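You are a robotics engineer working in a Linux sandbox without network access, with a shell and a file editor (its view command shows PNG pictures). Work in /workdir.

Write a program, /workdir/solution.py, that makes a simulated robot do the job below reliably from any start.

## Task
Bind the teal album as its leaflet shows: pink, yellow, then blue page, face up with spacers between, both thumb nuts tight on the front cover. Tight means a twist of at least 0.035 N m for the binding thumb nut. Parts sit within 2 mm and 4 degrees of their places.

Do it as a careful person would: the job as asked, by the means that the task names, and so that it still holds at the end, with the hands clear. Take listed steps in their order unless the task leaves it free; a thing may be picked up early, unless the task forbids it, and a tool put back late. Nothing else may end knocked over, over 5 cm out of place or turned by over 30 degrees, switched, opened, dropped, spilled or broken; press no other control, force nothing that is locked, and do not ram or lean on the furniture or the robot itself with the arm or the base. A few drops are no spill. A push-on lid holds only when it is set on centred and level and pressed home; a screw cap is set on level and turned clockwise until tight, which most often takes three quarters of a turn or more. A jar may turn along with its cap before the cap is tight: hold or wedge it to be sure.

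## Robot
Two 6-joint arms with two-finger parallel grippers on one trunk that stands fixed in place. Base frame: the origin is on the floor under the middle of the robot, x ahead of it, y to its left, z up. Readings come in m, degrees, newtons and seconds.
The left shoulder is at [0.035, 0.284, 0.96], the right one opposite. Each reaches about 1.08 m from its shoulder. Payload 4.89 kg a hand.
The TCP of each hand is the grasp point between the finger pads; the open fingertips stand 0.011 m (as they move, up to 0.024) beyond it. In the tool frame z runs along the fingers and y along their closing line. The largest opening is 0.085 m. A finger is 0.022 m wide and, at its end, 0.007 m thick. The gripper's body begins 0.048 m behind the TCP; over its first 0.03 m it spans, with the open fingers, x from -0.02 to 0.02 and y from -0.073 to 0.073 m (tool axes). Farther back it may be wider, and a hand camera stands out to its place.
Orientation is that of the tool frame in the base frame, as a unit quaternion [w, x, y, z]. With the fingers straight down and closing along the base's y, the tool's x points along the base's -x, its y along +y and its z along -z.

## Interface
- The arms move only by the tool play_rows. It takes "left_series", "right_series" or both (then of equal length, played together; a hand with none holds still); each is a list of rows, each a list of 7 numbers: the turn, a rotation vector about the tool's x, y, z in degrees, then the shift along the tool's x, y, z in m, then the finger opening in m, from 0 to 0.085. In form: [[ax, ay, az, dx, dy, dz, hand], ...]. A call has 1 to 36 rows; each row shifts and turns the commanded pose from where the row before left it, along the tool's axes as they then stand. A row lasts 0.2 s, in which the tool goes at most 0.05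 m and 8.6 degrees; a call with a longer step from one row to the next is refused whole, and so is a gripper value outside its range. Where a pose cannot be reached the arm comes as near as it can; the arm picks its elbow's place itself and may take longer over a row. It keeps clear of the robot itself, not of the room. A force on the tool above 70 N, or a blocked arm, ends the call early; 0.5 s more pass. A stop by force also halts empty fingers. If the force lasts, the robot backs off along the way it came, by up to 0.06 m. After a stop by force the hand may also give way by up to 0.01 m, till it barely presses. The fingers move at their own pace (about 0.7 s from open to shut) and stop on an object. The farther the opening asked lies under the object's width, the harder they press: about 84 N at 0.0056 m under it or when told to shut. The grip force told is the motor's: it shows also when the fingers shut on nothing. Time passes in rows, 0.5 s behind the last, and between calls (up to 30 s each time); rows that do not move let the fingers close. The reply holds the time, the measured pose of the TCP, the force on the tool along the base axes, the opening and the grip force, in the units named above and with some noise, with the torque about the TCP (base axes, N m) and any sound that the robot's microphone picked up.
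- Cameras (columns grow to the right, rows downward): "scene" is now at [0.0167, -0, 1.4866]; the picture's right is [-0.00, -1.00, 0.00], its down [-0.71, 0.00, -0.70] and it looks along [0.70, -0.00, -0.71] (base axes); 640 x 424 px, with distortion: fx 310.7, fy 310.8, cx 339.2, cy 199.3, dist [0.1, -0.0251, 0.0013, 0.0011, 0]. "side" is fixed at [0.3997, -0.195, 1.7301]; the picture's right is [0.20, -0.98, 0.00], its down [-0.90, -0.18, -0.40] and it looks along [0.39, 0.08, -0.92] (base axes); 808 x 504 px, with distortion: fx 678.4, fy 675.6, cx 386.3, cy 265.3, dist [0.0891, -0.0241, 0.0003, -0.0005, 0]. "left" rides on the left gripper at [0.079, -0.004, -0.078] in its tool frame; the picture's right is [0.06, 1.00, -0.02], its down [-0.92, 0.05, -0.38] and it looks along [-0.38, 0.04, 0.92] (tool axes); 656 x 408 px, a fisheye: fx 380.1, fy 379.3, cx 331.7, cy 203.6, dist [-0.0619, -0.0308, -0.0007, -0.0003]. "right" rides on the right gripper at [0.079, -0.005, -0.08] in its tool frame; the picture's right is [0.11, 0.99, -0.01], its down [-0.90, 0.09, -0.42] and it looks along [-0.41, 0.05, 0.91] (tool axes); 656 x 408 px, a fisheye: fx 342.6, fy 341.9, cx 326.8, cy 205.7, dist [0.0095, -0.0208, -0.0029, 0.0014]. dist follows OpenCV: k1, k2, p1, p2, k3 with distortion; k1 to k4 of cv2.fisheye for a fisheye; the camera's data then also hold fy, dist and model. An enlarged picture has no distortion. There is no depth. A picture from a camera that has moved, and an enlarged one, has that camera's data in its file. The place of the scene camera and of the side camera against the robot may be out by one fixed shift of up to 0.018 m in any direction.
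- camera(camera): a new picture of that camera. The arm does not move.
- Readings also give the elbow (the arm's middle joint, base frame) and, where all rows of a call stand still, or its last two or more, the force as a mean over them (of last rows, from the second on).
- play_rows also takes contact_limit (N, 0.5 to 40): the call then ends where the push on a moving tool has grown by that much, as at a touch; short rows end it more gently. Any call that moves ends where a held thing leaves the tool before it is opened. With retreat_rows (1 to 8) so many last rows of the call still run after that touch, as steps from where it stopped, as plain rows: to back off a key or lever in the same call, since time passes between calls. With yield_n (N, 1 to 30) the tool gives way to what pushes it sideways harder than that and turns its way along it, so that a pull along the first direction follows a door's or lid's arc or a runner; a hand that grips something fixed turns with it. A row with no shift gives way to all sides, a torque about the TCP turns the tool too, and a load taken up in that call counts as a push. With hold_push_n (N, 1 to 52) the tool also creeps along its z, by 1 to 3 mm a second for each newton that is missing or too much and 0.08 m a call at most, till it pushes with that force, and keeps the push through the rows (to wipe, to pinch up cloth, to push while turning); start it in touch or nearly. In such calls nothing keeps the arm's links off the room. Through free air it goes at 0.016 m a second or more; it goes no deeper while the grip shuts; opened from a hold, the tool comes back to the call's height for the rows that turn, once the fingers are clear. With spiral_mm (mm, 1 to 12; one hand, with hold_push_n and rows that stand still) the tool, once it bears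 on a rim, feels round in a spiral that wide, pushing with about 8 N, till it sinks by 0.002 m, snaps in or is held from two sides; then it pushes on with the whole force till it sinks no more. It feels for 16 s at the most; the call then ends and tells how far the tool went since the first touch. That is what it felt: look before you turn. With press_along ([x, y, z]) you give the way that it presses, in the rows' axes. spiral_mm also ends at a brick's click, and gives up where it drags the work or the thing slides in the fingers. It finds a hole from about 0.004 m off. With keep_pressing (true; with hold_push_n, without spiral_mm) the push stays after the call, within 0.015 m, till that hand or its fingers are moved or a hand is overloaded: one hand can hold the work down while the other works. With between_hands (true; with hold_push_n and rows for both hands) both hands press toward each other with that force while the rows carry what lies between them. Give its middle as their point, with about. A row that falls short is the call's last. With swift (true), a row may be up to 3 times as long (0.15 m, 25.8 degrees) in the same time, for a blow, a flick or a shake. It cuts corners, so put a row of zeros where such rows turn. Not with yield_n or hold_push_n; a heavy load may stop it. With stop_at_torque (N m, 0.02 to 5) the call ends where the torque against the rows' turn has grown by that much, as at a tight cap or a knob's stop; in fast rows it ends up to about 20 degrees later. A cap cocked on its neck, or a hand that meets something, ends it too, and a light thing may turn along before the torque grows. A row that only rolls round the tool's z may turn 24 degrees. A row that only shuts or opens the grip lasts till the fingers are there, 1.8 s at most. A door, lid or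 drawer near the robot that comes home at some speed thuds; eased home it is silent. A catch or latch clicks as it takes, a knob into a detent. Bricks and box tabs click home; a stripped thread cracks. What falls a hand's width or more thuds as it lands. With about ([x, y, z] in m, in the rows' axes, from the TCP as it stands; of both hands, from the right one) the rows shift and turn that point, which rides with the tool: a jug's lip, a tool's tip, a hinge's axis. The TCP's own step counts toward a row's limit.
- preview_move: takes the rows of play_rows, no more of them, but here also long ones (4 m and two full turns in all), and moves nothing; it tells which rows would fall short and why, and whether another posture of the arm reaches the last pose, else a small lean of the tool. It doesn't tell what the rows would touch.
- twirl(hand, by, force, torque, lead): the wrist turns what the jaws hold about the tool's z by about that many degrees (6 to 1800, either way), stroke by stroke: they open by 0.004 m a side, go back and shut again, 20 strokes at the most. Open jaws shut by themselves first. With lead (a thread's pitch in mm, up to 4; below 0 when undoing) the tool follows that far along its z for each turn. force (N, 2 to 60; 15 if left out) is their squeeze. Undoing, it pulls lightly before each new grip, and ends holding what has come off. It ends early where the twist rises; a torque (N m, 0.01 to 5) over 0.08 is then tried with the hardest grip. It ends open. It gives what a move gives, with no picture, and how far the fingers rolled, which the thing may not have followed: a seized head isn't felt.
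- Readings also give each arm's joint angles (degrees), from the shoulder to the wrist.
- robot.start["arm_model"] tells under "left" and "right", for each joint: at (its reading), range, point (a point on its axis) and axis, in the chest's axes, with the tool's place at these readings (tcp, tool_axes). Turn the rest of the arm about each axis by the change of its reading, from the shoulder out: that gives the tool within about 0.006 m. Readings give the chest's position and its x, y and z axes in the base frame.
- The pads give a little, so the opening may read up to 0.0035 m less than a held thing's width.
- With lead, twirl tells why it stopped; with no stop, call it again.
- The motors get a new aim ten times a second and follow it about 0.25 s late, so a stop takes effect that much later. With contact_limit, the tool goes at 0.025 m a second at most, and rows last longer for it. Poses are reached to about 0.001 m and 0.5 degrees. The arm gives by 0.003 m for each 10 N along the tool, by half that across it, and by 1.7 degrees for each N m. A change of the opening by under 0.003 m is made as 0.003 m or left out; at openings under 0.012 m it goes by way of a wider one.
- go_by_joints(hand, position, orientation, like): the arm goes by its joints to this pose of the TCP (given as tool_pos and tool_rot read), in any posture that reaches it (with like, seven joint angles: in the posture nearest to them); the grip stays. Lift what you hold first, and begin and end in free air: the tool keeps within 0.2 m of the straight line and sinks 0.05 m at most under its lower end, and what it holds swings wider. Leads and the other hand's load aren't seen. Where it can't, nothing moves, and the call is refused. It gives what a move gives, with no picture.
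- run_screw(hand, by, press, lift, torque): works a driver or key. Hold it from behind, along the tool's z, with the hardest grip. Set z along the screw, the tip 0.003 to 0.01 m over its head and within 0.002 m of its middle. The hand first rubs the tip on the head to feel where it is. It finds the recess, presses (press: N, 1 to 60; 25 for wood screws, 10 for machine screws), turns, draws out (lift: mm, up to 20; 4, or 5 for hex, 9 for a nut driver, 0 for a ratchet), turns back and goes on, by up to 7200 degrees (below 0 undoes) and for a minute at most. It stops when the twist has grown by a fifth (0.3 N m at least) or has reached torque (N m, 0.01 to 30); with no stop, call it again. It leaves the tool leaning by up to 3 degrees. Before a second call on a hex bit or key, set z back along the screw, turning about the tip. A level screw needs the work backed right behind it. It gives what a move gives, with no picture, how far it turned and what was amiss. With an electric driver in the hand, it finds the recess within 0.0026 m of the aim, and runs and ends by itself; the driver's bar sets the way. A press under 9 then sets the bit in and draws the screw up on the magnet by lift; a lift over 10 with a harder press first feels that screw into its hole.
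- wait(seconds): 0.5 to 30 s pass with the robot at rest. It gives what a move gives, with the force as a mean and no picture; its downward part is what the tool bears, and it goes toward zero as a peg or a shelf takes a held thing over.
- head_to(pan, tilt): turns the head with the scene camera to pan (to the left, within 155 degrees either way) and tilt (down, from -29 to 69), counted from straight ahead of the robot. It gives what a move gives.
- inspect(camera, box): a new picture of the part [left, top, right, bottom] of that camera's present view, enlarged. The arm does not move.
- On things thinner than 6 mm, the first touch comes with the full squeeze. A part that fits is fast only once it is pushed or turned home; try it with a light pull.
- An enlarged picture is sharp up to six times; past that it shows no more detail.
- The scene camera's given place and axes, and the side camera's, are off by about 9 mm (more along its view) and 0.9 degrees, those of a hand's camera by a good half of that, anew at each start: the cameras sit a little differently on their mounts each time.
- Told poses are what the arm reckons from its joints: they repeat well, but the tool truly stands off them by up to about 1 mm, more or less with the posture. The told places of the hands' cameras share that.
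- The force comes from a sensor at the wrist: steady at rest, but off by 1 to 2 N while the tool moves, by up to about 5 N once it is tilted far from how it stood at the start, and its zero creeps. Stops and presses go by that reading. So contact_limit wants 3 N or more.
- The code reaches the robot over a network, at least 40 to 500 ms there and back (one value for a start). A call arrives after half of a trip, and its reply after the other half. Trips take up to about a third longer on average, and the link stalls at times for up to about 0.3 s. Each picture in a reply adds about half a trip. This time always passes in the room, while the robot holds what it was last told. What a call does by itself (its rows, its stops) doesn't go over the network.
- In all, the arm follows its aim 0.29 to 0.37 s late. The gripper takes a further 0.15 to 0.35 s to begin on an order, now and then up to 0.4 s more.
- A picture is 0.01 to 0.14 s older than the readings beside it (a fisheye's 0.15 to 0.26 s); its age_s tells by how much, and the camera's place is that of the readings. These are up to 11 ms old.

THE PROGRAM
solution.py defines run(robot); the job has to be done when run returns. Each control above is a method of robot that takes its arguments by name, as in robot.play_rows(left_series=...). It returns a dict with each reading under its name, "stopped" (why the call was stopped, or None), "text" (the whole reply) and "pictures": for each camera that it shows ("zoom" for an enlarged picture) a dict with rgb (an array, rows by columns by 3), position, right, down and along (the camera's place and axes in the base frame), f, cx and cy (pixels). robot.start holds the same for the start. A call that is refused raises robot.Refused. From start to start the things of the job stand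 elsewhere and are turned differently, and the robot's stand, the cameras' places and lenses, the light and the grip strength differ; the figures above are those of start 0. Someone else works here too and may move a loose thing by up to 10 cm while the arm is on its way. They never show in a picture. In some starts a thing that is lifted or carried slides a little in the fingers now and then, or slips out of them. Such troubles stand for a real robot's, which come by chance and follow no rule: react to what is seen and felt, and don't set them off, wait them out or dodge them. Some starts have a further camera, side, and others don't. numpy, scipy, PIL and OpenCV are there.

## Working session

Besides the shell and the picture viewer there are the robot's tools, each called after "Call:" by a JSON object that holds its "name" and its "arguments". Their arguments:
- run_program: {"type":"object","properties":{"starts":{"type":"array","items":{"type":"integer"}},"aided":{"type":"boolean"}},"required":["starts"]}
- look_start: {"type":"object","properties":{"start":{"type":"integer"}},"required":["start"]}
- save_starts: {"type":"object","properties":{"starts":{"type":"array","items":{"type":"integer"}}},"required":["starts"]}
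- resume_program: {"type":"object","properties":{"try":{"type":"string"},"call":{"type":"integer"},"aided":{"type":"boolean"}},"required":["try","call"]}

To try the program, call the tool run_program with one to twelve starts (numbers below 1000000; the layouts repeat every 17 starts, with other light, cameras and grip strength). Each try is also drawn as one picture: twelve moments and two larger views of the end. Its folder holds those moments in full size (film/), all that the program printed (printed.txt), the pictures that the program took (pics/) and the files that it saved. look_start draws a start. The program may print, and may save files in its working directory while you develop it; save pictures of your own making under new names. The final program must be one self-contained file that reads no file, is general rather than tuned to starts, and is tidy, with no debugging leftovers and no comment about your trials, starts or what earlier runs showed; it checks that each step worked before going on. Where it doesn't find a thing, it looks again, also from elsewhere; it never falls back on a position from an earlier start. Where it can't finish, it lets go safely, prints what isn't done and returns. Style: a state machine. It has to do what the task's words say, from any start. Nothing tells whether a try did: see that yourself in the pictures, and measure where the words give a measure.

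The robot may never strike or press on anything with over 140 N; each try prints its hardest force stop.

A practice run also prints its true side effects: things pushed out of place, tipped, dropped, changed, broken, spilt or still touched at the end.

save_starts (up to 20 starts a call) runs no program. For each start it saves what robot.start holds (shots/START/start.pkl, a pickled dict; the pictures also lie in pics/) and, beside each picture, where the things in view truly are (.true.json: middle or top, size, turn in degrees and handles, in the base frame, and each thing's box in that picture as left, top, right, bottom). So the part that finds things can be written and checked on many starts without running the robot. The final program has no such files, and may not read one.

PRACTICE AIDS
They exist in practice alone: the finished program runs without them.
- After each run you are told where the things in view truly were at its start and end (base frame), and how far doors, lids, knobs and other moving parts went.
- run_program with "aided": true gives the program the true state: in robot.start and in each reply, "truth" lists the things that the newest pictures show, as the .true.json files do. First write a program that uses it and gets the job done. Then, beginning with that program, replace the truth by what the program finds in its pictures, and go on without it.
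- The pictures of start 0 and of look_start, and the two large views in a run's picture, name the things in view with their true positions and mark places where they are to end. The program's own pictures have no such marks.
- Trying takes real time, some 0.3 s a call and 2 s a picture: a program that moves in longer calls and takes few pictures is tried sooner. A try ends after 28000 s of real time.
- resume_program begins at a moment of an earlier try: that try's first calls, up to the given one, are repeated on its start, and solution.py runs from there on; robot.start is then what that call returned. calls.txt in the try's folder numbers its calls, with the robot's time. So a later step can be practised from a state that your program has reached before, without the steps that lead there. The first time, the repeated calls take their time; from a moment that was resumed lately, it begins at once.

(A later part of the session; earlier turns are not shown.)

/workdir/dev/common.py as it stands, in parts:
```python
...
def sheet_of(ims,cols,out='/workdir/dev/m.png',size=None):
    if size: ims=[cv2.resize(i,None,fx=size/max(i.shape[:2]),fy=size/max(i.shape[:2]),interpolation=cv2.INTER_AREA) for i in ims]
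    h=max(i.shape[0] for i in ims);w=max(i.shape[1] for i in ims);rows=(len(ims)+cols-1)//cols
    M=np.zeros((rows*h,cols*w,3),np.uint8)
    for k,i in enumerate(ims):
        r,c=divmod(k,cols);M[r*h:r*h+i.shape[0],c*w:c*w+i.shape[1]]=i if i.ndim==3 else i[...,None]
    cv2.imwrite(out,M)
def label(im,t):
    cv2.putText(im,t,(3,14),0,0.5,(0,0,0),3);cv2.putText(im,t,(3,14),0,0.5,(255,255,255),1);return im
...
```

Call:
{"name": "run_program", "arguments": {"starts": [51,52,53,54,55,56,57,58,59,60,61,62]}}

```text
start 51: the program ran to its end; ended at 1258 s after 472 calls; force stops 0; side effects: none; picture: runs/030_start51/film.png
truly, at the start (base frame, m): spacer strip middle [0.599, 0.218, 0.752], turned 171.0 degrees; pink album page middle [0.94, -0.141, 0.753], turned -45.0 degrees; spacer strip middle [0.665, 0.323, 0.746], turned -55.0 degrees; yellow album page middle [0.61, 0.048, 0.753], turned -48.0 degrees; spacer strip middle [0.931, -0.329, 0.752], turned 27.0 degrees; blue album page middle [0.7, 0.129, 0.753], turned -51.0 degrees; spacer strip middle [0.999, -0.247, 0.752], turned 155.0 degrees; album front cover middle [0.854, -0.238, 0.753], turned 141.0 degrees; binding thumb nut middle [0.69, -0.087, 0.753], turned 24.0 degrees; binding thumb nut middle [0.729, -0.147, 0.753], turned -25.0 degrees; album parts board middle [0.775, -0.047, 0.745], turned -48.0 degrees; album back cover middle [0.794, -0.032, 0.773], turned -48.0 degrees
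truly, at the end (base frame, m): spacer strip middle [0.75, 0.004, 0.755], turned 133.0 degrees; pink album page middle [0.785, -0.035, 0.763], turned -48.0 degrees; spacer strip middle [0.751, 0.004, 0.774], turned 132.0 degrees; yellow album page middle [0.785, -0.035, 0.773], turned -48.0 degrees; spacer strip middle [0.751, 0.004, 0.764], turned 132.0 degrees; blue album page middle [0.785, -0.035, 0.782], turned -48.0 degrees; spacer strip middle [0.75, 0.004, 0.784], turned 132.0 degrees; album front cover middle [0.787, -0.037, 0.793], turned -48.0 degrees; binding thumb nut middle [0.771, 0.023, 0.797], turned 48.0 degrees; binding thumb nut middle [0.73, -0.014, 0.797], turned -8.0 degrees; yellow t-shirt middle [0.484, 0.806, 0.744], its own corners (two of the hem, then the upper outer ends) [[0.431, 0.557, 0.744], [0.231, 0.782, 0.745], [0.407, 1.045, 0.745], [0.713, 0.701, 0.745]], the middle of its top edge [0.619, 0.926, 0.744], 100% lying open
Thumb nut 1 took a twist of 0.15 N m.
Thumb nut 2 took a twist of 0.13 N m.
The album is bound and both thumb nuts are tight.

start 52: the program ran to its end; ended at 1222 s after 501 calls; force stops 0; side effects: none; picture: runs/030_start52/film.png
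truly, at the start (base frame, m): spacer strip middle [0.351, 0.247, 0.742], turned 123.0 degrees; pink album page middle [0.877, 0.007, 0.749], turned -38.0 degrees; spacer strip middle [0.486, 0.371, 0.746], turned 88.0 degrees; yellow album page middle [0.518, 0.16, 0.749], turned -41.0 degrees; spacer strip middle [0.87, -0.161, 0.748], turned 150.0 degrees; blue album page middle [0.597, 0.251, 0.749], turned -44.0 degrees; spacer strip middle [0.992, -0.08, 0.748], turned -73.0 degrees; album front cover middle [0.798, -0.075, 0.75], turned 140.0 degrees; binding thumb nut middle [0.588, 0.042, 0.75], turned -9.0 degrees; binding thumb nut middle [0.647, -0.003, 0.75], turned 44.0 degrees; album leaflet middle [0.817, 0.362, 0.871], turned -44.0 degrees; album back cover middle [0.714, 0.099, 0.77], turned -41.0 degrees; album parts board middle [0.698, 0.083, 0.741], turned -41.0 degrees
truly, at the end (base frame, m): spacer strip middle [0.671, 0.135, 0.761], turned 140.0 degrees; pink album page middle [0.71, 0.101, 0.759], turned -40.0 degrees; spacer strip middle [0.671, 0.135, 0.751], turned 140.0 degrees; yellow album page middle [0.71, 0.101, 0.769], turned -40.0 degrees; spacer strip middle [0.671, 0.134, 0.77], turned 139.0 degrees; blue album page middle [0.71, 0.101, 0.779], turned -41.0 degrees; spacer strip middle [0.671, 0.134, 0.78], turned 139.0 degrees; album front cover middle [0.711, 0.099, 0.789], turned -41.0 degrees; binding thumb nut middle [0.688, 0.155, 0.792], turned 0.0 degrees; binding thumb nut middle [0.653, 0.114, 0.792], turned 52.0 degrees; yellow t-shirt middle [0.301, 0.892, 0.741], its own corners (two of the hem, then the upper outer ends) [[0.28, 0.639, 0.74], [0.053, 0.836, 0.741], [0.194, 1.12, 0.742], [0.542, 0.817,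 0.742]], the middle of its top edge [0.42, 1.028, 0.74], 100% lying open
Thumb nut 1 took a twist of 0.12 N m.
Thumb nut 2 took a twist of 0.13 N m.
The album is bound and both thumb nuts are tight.

start 53: the program ran to its end; ended at 1223 s after 498 calls; force stops 0; side effects: none; picture: runs/030_start53/film.png
truly, at the start (base frame, m): spacer strip middle [0.381, 0.309, 0.753], turned -128.0 degrees; pink album page middle [0.832, 0.047, 0.756], turned -37.0 degrees; spacer strip middle [0.436, 0.42, 0.75], turned -87.0 degrees; yellow album page middle [0.485, 0.179, 0.756], turned -40.0 degrees; spacer strip middle [0.824, -0.173, 0.755], turned -125.0 degrees; blue album page middle [0.562, 0.272, 0.756], turned -43.0 degrees; spacer strip middle [0.876, -0.158, 0.753], turned -125.0 degrees; album front cover middle [0.743, -0.04, 0.757], turned 139.0 degrees; binding thumb nut middle [0.561, 0.056, 0.757], turned -69.0 degrees; binding thumb nut middle [0.607, 0.005, 0.757], turned 86.0 degrees; album leaflet middle [0.853, 0.327, 0.879], turned -42.0 degrees; album back cover middle [0.675, 0.129, 0.776], turned -40.0 degrees; album parts board middle [0.659, 0.113, 0.749], turned -40.0 degrees
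truly, at the end (base frame, m): spacer strip middle [0.634, 0.161, 0.767], turned -41.0 degrees; pink album page middle [0.671, 0.129, 0.766], turned -41.0 degrees; spacer strip middle [0.633, 0.161, 0.758], turned -41.0 degrees; yellow album page middle [0.671, 0.129, 0.776], turned -41.0 degrees; spacer strip middle [0.634, 0.161, 0.786], turned -41.0 degrees; blue album page middle [0.671, 0.129, 0.785], turned -41.0 degrees; spacer strip middle [0.634, 0.161, 0.777], turned -41.0 degrees; album front cover middle [0.673, 0.127, 0.795], turned -41.0 degrees; binding thumb nut middle [0.651, 0.181, 0.798], turned -143.0 degrees; binding thumb nut middle [0.617, 0.142, 0.798], turned 19.0 degrees; yellow t-shirt middle [0.245, 0.913, 0.748], its own corners (two of the hem, then the upper outer ends) [[0.23, 0.659, 0.748], [-0.002, 0.852, 0.749], [0.133, 1.138, 0.749], [0.487, 0.843, 0.749]], the middle of its top edge [0.361, 1.051, 0.748], 100% lying open
ALIGN, spacer: the arm stopped (stopped in row 6 (right hand): the held thing left the tool; the commanded pose is now the measured one)
Thumb nut 1 took a twist of 0.13 N m.
GRASP, thumb nut: it is no longer between the fingers
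EXAMINE, thumb nut: it is not where it was seen
Thumb nut 2 took a twist of 0.16 N m.
The album is bound and both thumb nuts are tight.

start 54: the program ran to its end; ended at 1203 s after 474 calls; force stops 0; side effects: none; picture: runs/030_start54/film.png
truly, at the start (base frame, m): spacer strip middle [0.491, 0.248, 0.741], turned 57.0 degrees; pink album page middle [0.944, -0.066, 0.745], turned -40.0 degrees; spacer strip middle [0.577, 0.32, 0.742], turned -4.0 degrees; yellow album page middle [0.595, 0.1, 0.745], turned -43.0 degrees; spacer strip middle [0.943, -0.252, 0.744], turned -38.0 degrees; blue album page middle [0.678, 0.187, 0.745], turned -46.0 degrees; spacer strip middle [1.05, -0.134, 0.744], turned -154.0 degrees; album front cover middle [0.854, -0.203, 0.745], turned -146.0 degrees; binding thumb nut middle [0.687, -0.013, 0.745], turned 85.0 degrees; binding thumb nut middle [0.745, -0.11, 0.745], turned 20.0 degrees; album parts board middle [0.77, 0.016, 0.737], turned -43.0 degrees; album back cover middle [0.787, 0.032, 0.766], turned -43.0 degrees; album leaflet middle [0.937, 0.213, 0.867], turned -42.0 degrees
truly, at the end (base frame, m): spacer strip middle [0.748, 0.066, 0.747], turned 135.0 degrees; pink album page middle [0.785, 0.029, 0.755], turned -45.0 degrees; spacer strip middle [0.748, 0.066, 0.756], turned -45.0 degrees; yellow album page middle [0.785, 0.029, 0.765], turned -45.0 degrees; spacer strip middle [0.748, 0.065, 0.766], turned -45.0 degrees; blue album page middle [0.786, 0.029, 0.775], turned -44.0 degrees; spacer strip middle [0.748, 0.066, 0.776], turned 135.0 degrees; album front cover middle [0.787, 0.027, 0.785], turned -45.0 degrees; binding thumb nut middle [0.767, 0.085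, 0.789], turned 25.0 degrees; binding thumb nut middle [0.729, 0.046, 0.789], turned -40.0 degrees; yellow t-shirt middle [0.408, 0.841, 0.736], its own corners (two of the hem, then the upper outer ends) [[0.376, 0.589, 0.736], [0.158, 0.796, 0.737], [0.31, 1.073, 0.737], [0.645, 0.756, 0.737]], the middle of its top edge [0.532, 0.972, 0.736], 100% lying open
ALIGN, spacer: the arm stopped (stopped in row 7 (right hand): the held thing left the tool; the commanded pose is now the measured one)
Thumb nut 1 took a twist of 0.11 N m.
Thumb nut 2 took a twist of 0.18 N m.
The album is bound and both thumb nuts are tight.

start 55: the program ran to its end; ended at 1017 s after 435 calls; force stops 0; side effects: none; picture: runs/030_start55/film.png
truly, at the start (base frame, m): spacer strip middle [0.443, 0.37, 0.735], turned 122.0 degrees; pink album page middle [0.857, 0.017, 0.741], turned -37.0 degrees; spacer strip middle [0.34, 0.242, 0.738], turned 8.0 degrees; yellow album page middle [0.496, 0.157, 0.741], turned -40.0 degrees; spacer strip middle [0.864, -0.225, 0.738], turned 169.0 degrees; blue album page middle [0.576, 0.252, 0.741], turned -43.0 degrees; spacer strip middle [0.945, -0.071, 0.74], turned -53.0 degrees; album front cover middle [0.796, -0.099, 0.742], turned -58.0 degrees; binding thumb nut middle [0.585, 0.01, 0.742], turned 115.0 degrees; binding thumb nut middle [0.66, -0.045, 0.742], turned -172.0 degrees; album leaflet middle [0.832, 0.292, 0.863], turned -42.0 degrees; album back cover middle [0.694, 0.104, 0.762], turned -40.0 degrees; album parts board middle [0.677, 0.087, 0.734], turned -40.0 degrees
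truly, at the end (base frame, m): spacer strip middle [0.647, 0.14, 0.743], turned 141.0 degrees; pink album page middle [0.688, 0.107, 0.752], turned -39.0 degrees; spacer strip middle [0.647, 0.14, 0.753], turned 141.0 degrees; yellow album page middle [0.688, 0.107, 0.762], turned -39.0 degrees; spacer strip middle [0.647, 0.14, 0.763], turned 141.0 degrees; blue album page middle [0.688, 0.107, 0.772], turned -39.0 degrees; spacer strip middle [0.647, 0.14, 0.773], turned -39.0 degrees; album front cover middle [0.69, 0.105, 0.782], turned -39.0 degrees; binding thumb nut middle [0.665, 0.162, 0.786], turned 132.0 degrees; binding thumb nut middle [0.63, 0.119, 0.786], turned -154.0 degrees; yellow t-shirt middle [0.265, 0.887, 0.733], its own corners (two of the hem, then the upper outer ends) [[0.249, 0.634, 0.733], [0.018, 0.827, 0.733], [0.153, 1.113, 0.734], [0.507, 0.817, 0.734]], the middle of its top edge [0.381, 1.026, 0.732], 100% lying open
Thumb nut 1 took a twist of 0.19 N m.
Thumb nut 2 took a twist of 0.19 N m.
The album is bound and both thumb nuts are tight.

start 56: the program ran to its end; ended at 1096 s after 485 calls; force stops 0; side effects: none; picture: runs/030_start56/film.png
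truly, at the start (base frame, m): spacer strip middle [0.485, 0.185, 0.752], turned -166.0 degrees; pink album page middle [0.923, -0.115, 0.753], turned -49.0 degrees; spacer strip middle [0.582, 0.288, 0.746], turned 130.0 degrees; yellow album page middle [0.599, 0.096, 0.753], turned -52.0 degrees; spacer strip middle [0.951, -0.258, 0.752], turned -82.0 degrees; blue album page middle [0.696, 0.173, 0.753], turned -55.0 degrees; spacer strip middle [1.073, -0.174, 0.75], turned -122.0 degrees; album front cover middle [0.821, -0.243, 0.753], turned 6.0 degrees; binding thumb nut middle [0.669, -0.072, 0.753], turned 137.0 degrees; binding thumb nut middle [0.701, -0.112, 0.753], turned -139.0 degrees; album back cover middle [0.781, 0.003, 0.773], turned -52.0 degrees; album parts board middle [0.761, -0.01, 0.745], turned -52.0 degrees; album leaflet middle [1.008, 0.137, 0.875], turned -51.0 degrees
truly, at the end (base frame, m): spacer strip middle [0.748, 0.045, 0.755], turned -54.0 degrees; pink album page middle [0.779, 0.003, 0.763], turned -54.0 degrees; spacer strip middle [0.748, 0.045, 0.774], turned 126.0 degrees; yellow album page middle [0.779, 0.004, 0.773], turned -54.0 degrees; spacer strip middle [0.748, 0.045, 0.764], turned -54.0 degrees; blue album page middle [0.779, 0.004, 0.783], turned -54.0 degrees; spacer strip middle [0.749, 0.045, 0.784], turned -54.0 degrees; album front cover middle [0.78, 0.002, 0.793], turned -54.0 degrees; binding thumb nut middle [0.77, 0.061, 0.797], turned 104.0 degrees; binding thumb nut middle [0.726, 0.029, 0.797], turned -173.0 degrees; yellow t-shirt middle [0.522, 0.859, 0.744], its own corners (two of the hem, then the upper outer ends) [[0.454, 0.613, 0.744], [0.268, 0.85, 0.745], [0.459, 1.102, 0.745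], [0.744, 0.74, 0.745]], the middle of its top edge [0.663, 0.97, 0.744], 100% lying open
Thumb nut 1 took a twist of 0.10 N m.
Thumb nut 2 took a twist of 0.20 N m.
The album is bound and both thumb nuts are tight.

start 57: the program ran to its end; ended at 1282 s after 511 calls; force stops 0; side effects: none; picture: runs/030_start57/film.png
truly, at the start (base frame, m): spacer strip middle [0.319, 0.23, 0.755], turned 45.0 degrees; pink album page middle [0.825, -0.024, 0.758], turned -39.0 degrees; spacer strip middle [0.487, 0.357, 0.757], turned 5.0 degrees; yellow album page middle [0.466, 0.128, 0.758], turned -42.0 degrees; spacer strip middle [0.808, -0.212, 0.757], turned -10.0 degrees; blue album page middle [0.552, 0.223, 0.758], turned -45.0 degrees; spacer strip middle [0.945, -0.082, 0.757], turned 128.0 degrees; album front cover middle [0.741, -0.121, 0.759], turned -43.0 degrees; binding thumb nut middle [0.58, 0.022, 0.759], turned -143.0 degrees; binding thumb nut middle [0.609, -0.055, 0.759], turned -18.0 degrees; album back cover middle [0.664, 0.069, 0.778], turned -42.0 degrees; album leaflet middle [0.849, 0.211, 0.88], turned -40.0 degrees; album parts board middle [0.646, 0.052, 0.75], turned -42.0 degrees
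truly, at the end (base frame, m): spacer strip middle [0.629, 0.101, 0.76], turned 133.0 degrees; pink album page middle [0.662, 0.064, 0.768], turned -48.0 degrees; spacer strip middle [0.629, 0.101, 0.779], turned -47.0 degrees; yellow album page middle [0.663, 0.064, 0.778], turned -47.0 degrees; spacer strip middle [0.628, 0.101, 0.769], turned -47.0 degrees; blue album page middle [0.662, 0.064, 0.787], turned -47.0 degrees; spacer strip middle [0.628, 0.101, 0.788], turned 133.0 degrees; album front cover middle [0.664, 0.063, 0.797], turned -47.0 degrees; binding thumb nut middle [0.609, 0.083, 0.8], turned -26.0 degrees; binding thumb nut middle [0.647, 0.119, 0.8], turned 99.0 degrees; yellow t-shirt middle [0.264, 0.867, 0.75], its own corners (two of the hem, then the upper outer ends) [[0.239, 0.614, 0.749], [0.015, 0.816, 0.75], [0.161, 1.097, 0.751], [0.503, 0.788, 0.751]], the middle of its top edge [0.385, 1.001, 0.749], 100% lying open
ALIGN, spacer: the arm stopped (stopped in row 7 (right hand): the held thing left the tool; the commanded pose is now the measured one)
ALIGN, front cover: the arm stopped (stopped in row 1 (left hand): the held thing left the tool; the commanded pose is now the measured one)
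Thumb nut 1 took a twist of 0.15 N m.
Thumb nut 2 took a twist of 0.17 N m.
The album is bound and both thumb nuts are tight.

start 58: the program ran to its end; ended at 1326 s after 507 calls; force stops 0; side effects: none; picture: runs/030_start58/film.png
truly, at the start (base frame, m): spacer strip middle [0.428, 0.237, 0.742], turned -29.0 degrees; pink album page middle [0.894, 0.007, 0.745], turned -36.0 degrees; spacer strip middle [0.545, 0.395, 0.738], turned -116.0 degrees; yellow album page middle [0.537, 0.138, 0.745], turned -39.0 degrees; spacer strip middle [0.771, -0.157, 0.738], turned 50.0 degrees; blue album page middle [0.614, 0.232, 0.745], turned -42.0 degrees; spacer strip middle [1.016, -0.103, 0.741], turned -55.0 degrees; album front cover middle [0.818, -0.103, 0.745], turned -42.0 degrees; binding thumb nut middle [0.614, 0.018, 0.745], turned -16.0 degrees; binding thumb nut middle [0.703, -0.065, 0.745], turned -74.0 degrees; album back cover middle [0.732, 0.089, 0.765], turned -39.0 degrees; album parts board middle [0.716, 0.072, 0.737], turned -39.0 degrees
truly, at the end (base frame, m): spacer strip middle [0.69, 0.119, 0.747], turned -39.0 degrees; pink album page middle [0.73, 0.087, 0.755], turned -39.0 degrees; spacer strip middle [0.69, 0.119, 0.756], turned -39.0 degrees; yellow album page middle [0.73, 0.087, 0.765], turned -39.0 degrees; spacer strip middle [0.69, 0.119, 0.766], turned 141.0 degrees; blue album page middle [0.73, 0.087, 0.774], turned -39.0 degrees; spacer strip middle [0.69, 0.119, 0.775], turned -39.0 degrees; album front cover middle [0.732, 0.085, 0.784], turned -39.0 degrees; binding thumb nut middle [0.707, 0.14, 0.788], turned -56.0 degrees; binding thumb nut middle [0.673, 0.098, 0.788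], turned -116.0 degrees; yellow t-shirt middle [0.289, 0.864, 0.736], its own corners (two of the hem, then the upper outer ends) [[0.278, 0.61, 0.736], [0.043, 0.799, 0.737], [0.173, 1.088, 0.737], [0.532, 0.799, 0.737]], the middle of its top edge [0.402, 1.005, 0.736], 100% lying open
Thumb nut 1 took a twist of 0.28 N m.
Thumb nut 2 took a twist of 0.20 N m.
The album is bound and both thumb nuts are tight.

start 59: the program ran to its end; ended at 1172 s after 478 calls; force stops 0; side effects: none; picture: runs/030_start59/film.png
truly, at the start (base frame, m): spacer strip middle [0.339, -0.011, 0.741], turned 108.0 degrees; pink album page middle [0.505, -0.551, 0.748], turned -86.0 degrees; spacer strip middle [0.517, -0.016, 0.741], turned -106.0 degrees; yellow album page middle [0.378, -0.199, 0.748], turned -89.0 degrees; spacer strip middle [0.356, -0.726, 0.741], turned 80.0 degrees; blue album page middle [0.501, -0.198, 0.748], turned -92.0 degrees; spacer strip middle [0.544, -0.723, 0.744], turned 159.0 degrees; album front cover middle [0.357, -0.576, 0.748], turned -107.0 degrees; binding thumb nut middle [0.331, -0.327, 0.748], turned -177.0 degrees; binding thumb nut middle [0.348, -0.409, 0.748], turned -13.0 degrees; album leaflet middle [0.721, -0.267, 0.87], turned -94.0 degrees; album back cover middle [0.465, -0.377, 0.768], turned -89.0 degrees; album parts board middle [0.442, -0.376, 0.74], turned -89.0 degrees; red type wheel middle [0.56, -0.875, 0.742], turned 172.0 degrees; green type wheel middle [0.691, -0.819, 0.745], turned 85.0 degrees
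truly, at the end (base frame, m): spacer strip middle [0.461, -0.323, 0.75], turned 85.0 degrees; pink album page middle [0.457, -0.373, 0.758], turned -95.0 degrees; spacer strip middle [0.461, -0.323, 0.769], turned -95.0 degrees; yellow album page middle [0.456, -0.374, 0.767], turned -95.0 degrees; spacer strip middle [0.461, -0.323, 0.759], turned 85.0 degrees; blue album page middle [0.456, -0.374, 0.777], turned -95.0 degrees; spacer strip middle [0.461, -0.323, 0.778], turned -95.0 degrees; album front cover middle [0.456, -0.376, 0.787], turned -95.0 degrees; binding thumb nut middle [0.487, -0.325, 0.791], turned -40.0 degrees; binding thumb nut middle [0.435, -0.321, 0.791], turned 122.0 degrees
Thumb nut 1 took a twist of 0.15 N m.
EXAMINE, thumb nut: the arm stopped (fell short)
Thumb nut 2 took a twist of 0.13 N m.
The album is bound and both thumb nuts are tight.

start 60: the program ran to its end; ended at 1121 s after 489 calls; force stops 0; side effects: none; picture: runs/030_start60/film.png
truly, at the start (base frame, m): spacer strip middle [0.414, 0.277, 0.739], turned -164.0 degrees; pink album page middle [0.869, -0.006, 0.742], turned -38.0 degrees; spacer strip middle [0.354, 0.209, 0.739], turned -94.0 degrees; yellow album page middle [0.517, 0.141, 0.742], turned -41.0 degrees; spacer strip middle [0.872, -0.179, 0.741], turned -14.0 degrees; blue album page middle [0.598, 0.233, 0.742], turned -44.0 degrees; spacer strip middle [0.96, -0.073, 0.741], turned 122.0 degrees; album front cover middle [0.767, -0.095, 0.742], turned 166.0 degrees; binding thumb nut middle [0.565, 0.031, 0.742], turned -133.0 degrees; binding thumb nut middle [0.628, -0.002, 0.742], turned -121.0 degrees; album parts board middle [0.693, 0.067, 0.734],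 turned -41.0 degrees; album back cover middle [0.711, 0.084, 0.762], turned -41.0 degrees; album leaflet middle [0.898, 0.241, 0.864], turned -37.0 degrees
truly, at the end (base frame, m): spacer strip middle [0.675, 0.119, 0.753], turned -44.0 degrees; pink album page middle [0.711, 0.084, 0.752], turned -44.0 degrees; spacer strip middle [0.674, 0.119, 0.744], turned -44.0 degrees; yellow album page middle [0.711, 0.085, 0.761], turned -43.0 degrees; spacer strip middle [0.674, 0.119, 0.762], turned -43.0 degrees; blue album page middle [0.711, 0.085, 0.77], turned -43.0 degrees; spacer strip middle [0.675, 0.119, 0.772], turned 137.0 degrees; album front cover middle [0.712, 0.083, 0.78], turned -44.0 degrees; binding thumb nut middle [0.692, 0.137, 0.784], turned -168.0 degrees; binding thumb nut middle [0.657, 0.1, 0.784], turned 174.0 degrees; yellow t-shirt middle [0.302, 0.878, 0.734], its own corners (two of the hem, then the upper outer ends) [[0.279, 0.625, 0.733], [0.053, 0.824, 0.734], [0.196, 1.107, 0.735], [0.542, 0.802, 0.735]], the middle of its top edge [0.421, 1.013, 0.733], 100% lying open
ALIGN, front cover: the arm stopped (stopped in row 36 (right hand): the held thing left the tool; the commanded pose is now the measured one)
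Thumb nut 1 took a twist of 0.23 N m.
Thumb nut 2 took a twist of 0.14 N m.
The album is bound and both thumb nuts are tight.

start 61: the program ran to its end; ended at 1401 s after 535 calls; force stops 0; side effects: none; picture: runs/030_start61/film.png
truly, at the start (base frame, m): spacer strip middle [0.473, 0.159, 0.74], turned -57.0 degrees; pink album page middle [0.944, -0.093, 0.741], turned -47.0 degrees; spacer strip middle [0.607, 0.327, 0.738], turned -141.0 degrees; yellow album page middle [0.605, 0.109, 0.741], turned -50.0 degrees; spacer strip middle [0.958, -0.318, 0.737], turned 38.0 degrees; blue album page middle [0.703, 0.191, 0.741], turned -53.0 degrees; spacer strip middle [1.022, -0.217, 0.74], turned 131.0 degrees; album front cover middle [0.852, -0.159, 0.741], turned 130.0 degrees; binding thumb nut middle [0.663, -0.016, 0.741], turned 100.0 degrees; binding thumb nut middle [0.727, -0.124, 0.741], turned -56.0 degrees
truly, at the end (base frame, m): spacer strip middle [0.758, 0.058, 0.753], turned -49.0 degrees; pink album page middle [0.792, 0.018, 0.751], turned -49.0 degrees; spacer strip middle [0.758, 0.058, 0.743], turned -49.0 degrees; yellow album page middle [0.792, 0.019, 0.761], turned -49.0 degrees; spacer strip middle [0.758, 0.058, 0.762], turned 130.0 degrees; blue album page middle [0.792, 0.018, 0.771], turned -49.0 degrees; spacer strip middle [0.758, 0.058, 0.772], turned 130.0 degrees; album front cover middle [0.794, 0.017, 0.781], turned -49.0 degrees; binding thumb nut middle [0.778, 0.076, 0.785], turned 6.0 degrees; binding thumb nut middle [0.737, 0.04, 0.785], turned -157.0 degrees
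GRASP, front cover: it is no longer between the fingers
EXAMINE, front cover: it is not where it was seen
Thumb nut 1 took a twist of 0.10 N m.
Thumb nut 2 took a twist of 0.11 N m.
The album is bound and both thumb nuts are tight.

start 62: the program ran to its end; ended at 1366 s after 495 calls; force stops 0; side effects: none; picture: runs/030_start62/film.png
truly, at the start (base frame, m): spacer strip middle [0.521, 0.286, 0.751], turned 12.0 degrees; pink album page middle [0.887, -0.064, 0.752], turned -40.0 degrees; spacer strip middle [0.569, 0.347, 0.75], turned -47.0 degrees; yellow album page middle [0.53, 0.107, 0.752], turned -43.0 degrees; spacer strip middle [0.923, -0.243, 0.751], turned 38.0 degrees; blue album page middle [0.614, 0.195, 0.752], turned -46.0 degrees; spacer strip middle [1.012, -0.112, 0.751], turned 171.0 degrees; album front cover middle [0.787, -0.137, 0.752], turned 148.0 degrees; binding thumb nut middle [0.617, 0.018, 0.752], turned 67.0 degrees; binding thumb nut middle [0.669, -0.075, 0.752], turned -42.0 degrees; album leaflet middle [0.869, 0.272, 0.874], turned -41.0 degrees; album parts board middle [0.709, 0.021, 0.744], turned -43.0 degrees; album back cover middle [0.727, 0.037, 0.773], turned -43.0 degrees
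truly, at the end (base frame, m): spacer strip middle [0.683, 0.075, 0.754], turned 137.0 degrees; pink album page middle [0.72, 0.04, 0.762], turned -43.0 degrees; spacer strip middle [0.683, 0.075, 0.763], turned -44.0 degrees; yellow album page middle [0.72, 0.04, 0.772], turned -44.0 degrees; spacer strip middle [0.683, 0.075, 0.773], turned 136.0 degrees; blue album page middle [0.72, 0.04, 0.782], turned -44.0 degrees; spacer strip middle [0.683, 0.075, 0.783], turned 136.0 degrees; album front cover middle [0.722, 0.038, 0.792], turned -44.0 degrees; binding thumb nut middle [0.701, 0.095, 0.796], turned 92.0 degrees; binding thumb nut middle [0.664, 0.056, 0.796], turned -7.0 degrees; yellow t-shirt middle [0.347, 0.846, 0.744], its own corners (two of the hem, then the upper outer ends) [[0.315, 0.594, 0.743], [0.097, 0.801, 0.744], [0.25, 1.078, 0.745], [0.584, 0.761, 0.745]], the middle of its top edge [0.471, 0.977, 0.743], 100% lying open
Thumb nut 1 took a twist of 0.12 N m.
Thumb nut 2 took a twist of 0.22 N m.
The album is bound and both thumb nuts are tight.
```

```bash
cd /workdir && ls runs/030_start59 runs/030_start59/film | tr '\n' ' '; echo; grep -n -i -B2 -A3 'short\|blocked' runs/030_start59/calls.txt | cut -c1-200 | head -20; sed -n '345,350p' runs/030_start59/calls.txt | cut -c1-200; cat > dev/ends.py <<'E'
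from common import *
ims=[]
for d in sorted(glob.glob(f'/workdir/runs/{sys.argv[1]}_*')):
    f=sorted(glob.glob(d+'/pics/*zoom*.png'),key=lambda f:int(f.split('/')[-1].split('_')[0]))[-1]
    ims.append(label(cv2.resize(cv2.imread(f),(360,360),interpolation=cv2.INTER_AREA),d.split('/')[-1]))
sheet_of(ims,4)
E
cd dev; python3 ends.py 030
```

```text
runs/030_start59: calls.txt film film.png pics printed.txt solution.py  runs/030_start59/film: 00_0s.png 01_32s.png 02_72s.png 03_135s.png 04_197s.png 05_277s.png 06_393s.png 07_542s.png 08_717s.png 09_893s.png 10_1044s.png 11_1172s.png 
345 854.2 s play_rows
346 855.2 s play_rows
347 857.4 s play_rows
348 858.5 s play_rows
349 859.5 s play_rows
350 860.6 s play_rows
```

View /workdir/dev/m.png

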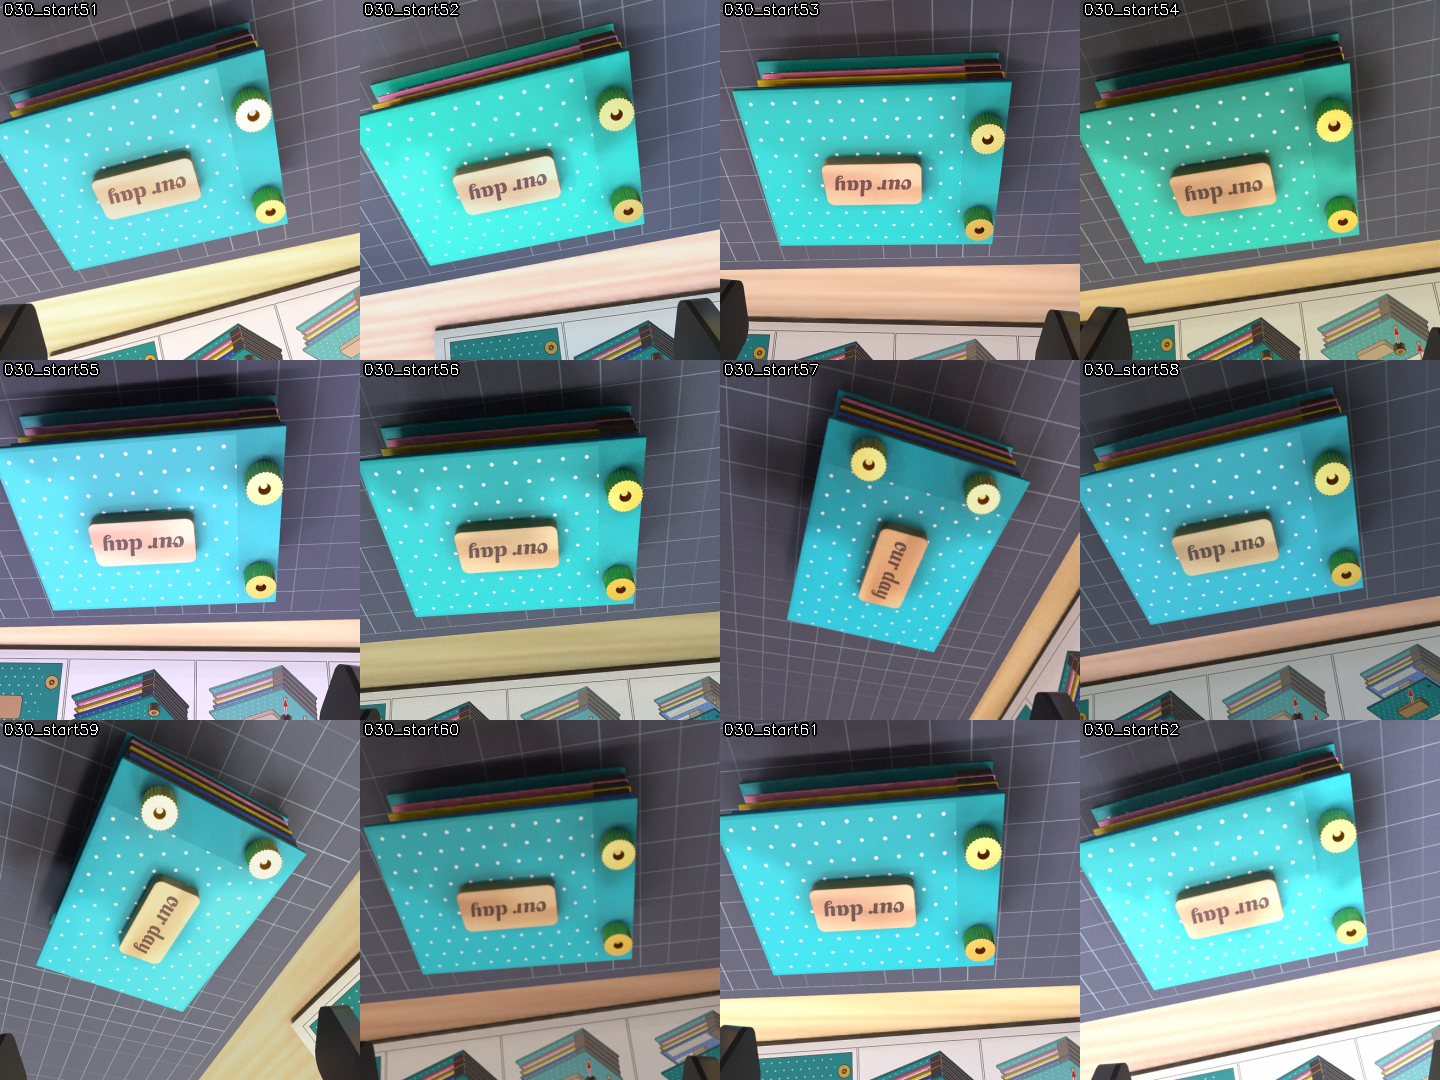

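```bash
cd /workdir/dev && cat > t15.py <<'E'
from common import *
ims=[]
for n,sl in (('53',slice(-9,-4)),('61',slice(-18,-13))):
    fs=sorted(glob.glob(f'/workdir/runs/030_start{n}/pics/*zoom*.png'),key=lambda f:int(f.split('/')[-1].split('_')[0]))
    for f in fs[sl]: ims.append(label(cv2.resize(cv2.imread(f),(290,290),interpolation=cv2.INTER_AREA),n+' '+f.split('/')[-1]))
fs=sorted(glob.glob(f'/workdir/runs/030_start59/pics/*zoom*.png'),key=lambda f:int(f.split('/')[-1].split('_')[0]))
for f in fs[-5:-1]: ims.append(label(cv2.resize(cv2.imread(f),(290,290),interpolation=cv2.INTER_AREA),'59 '+f.split('/')[-1]))
ims.append(cv2.imread('/workdir/runs/030_start59/film/09_893s.png'))
sheet_of(ims,5,size=290)
E
python3 t15.py; sed -n '356,372p' ../runs/030_start59/calls.txt | tr '\n' ';'; grep -l 'fell short' ../runs/0[12]*/notes.txt
```

```text
356 868.5 s play_rows;357 869.5 s play_rows;358 871.4 s play_rows;359 872.4 s play_rows;360 873.7 s play_rows;361 879.5 s play_rows;362 880.0 s inspect;363 882.5 s play_rows;364 883.9 s play_rows;365 885.7 s play_rows;366 886.0 s inspect;367 888.7 s play_rows;368 889.0 s inspect;369 890.4 s play_rows;370 891.6 s play_rows;371 893.3 s play_rows;372 896.5 s play_rows;
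```

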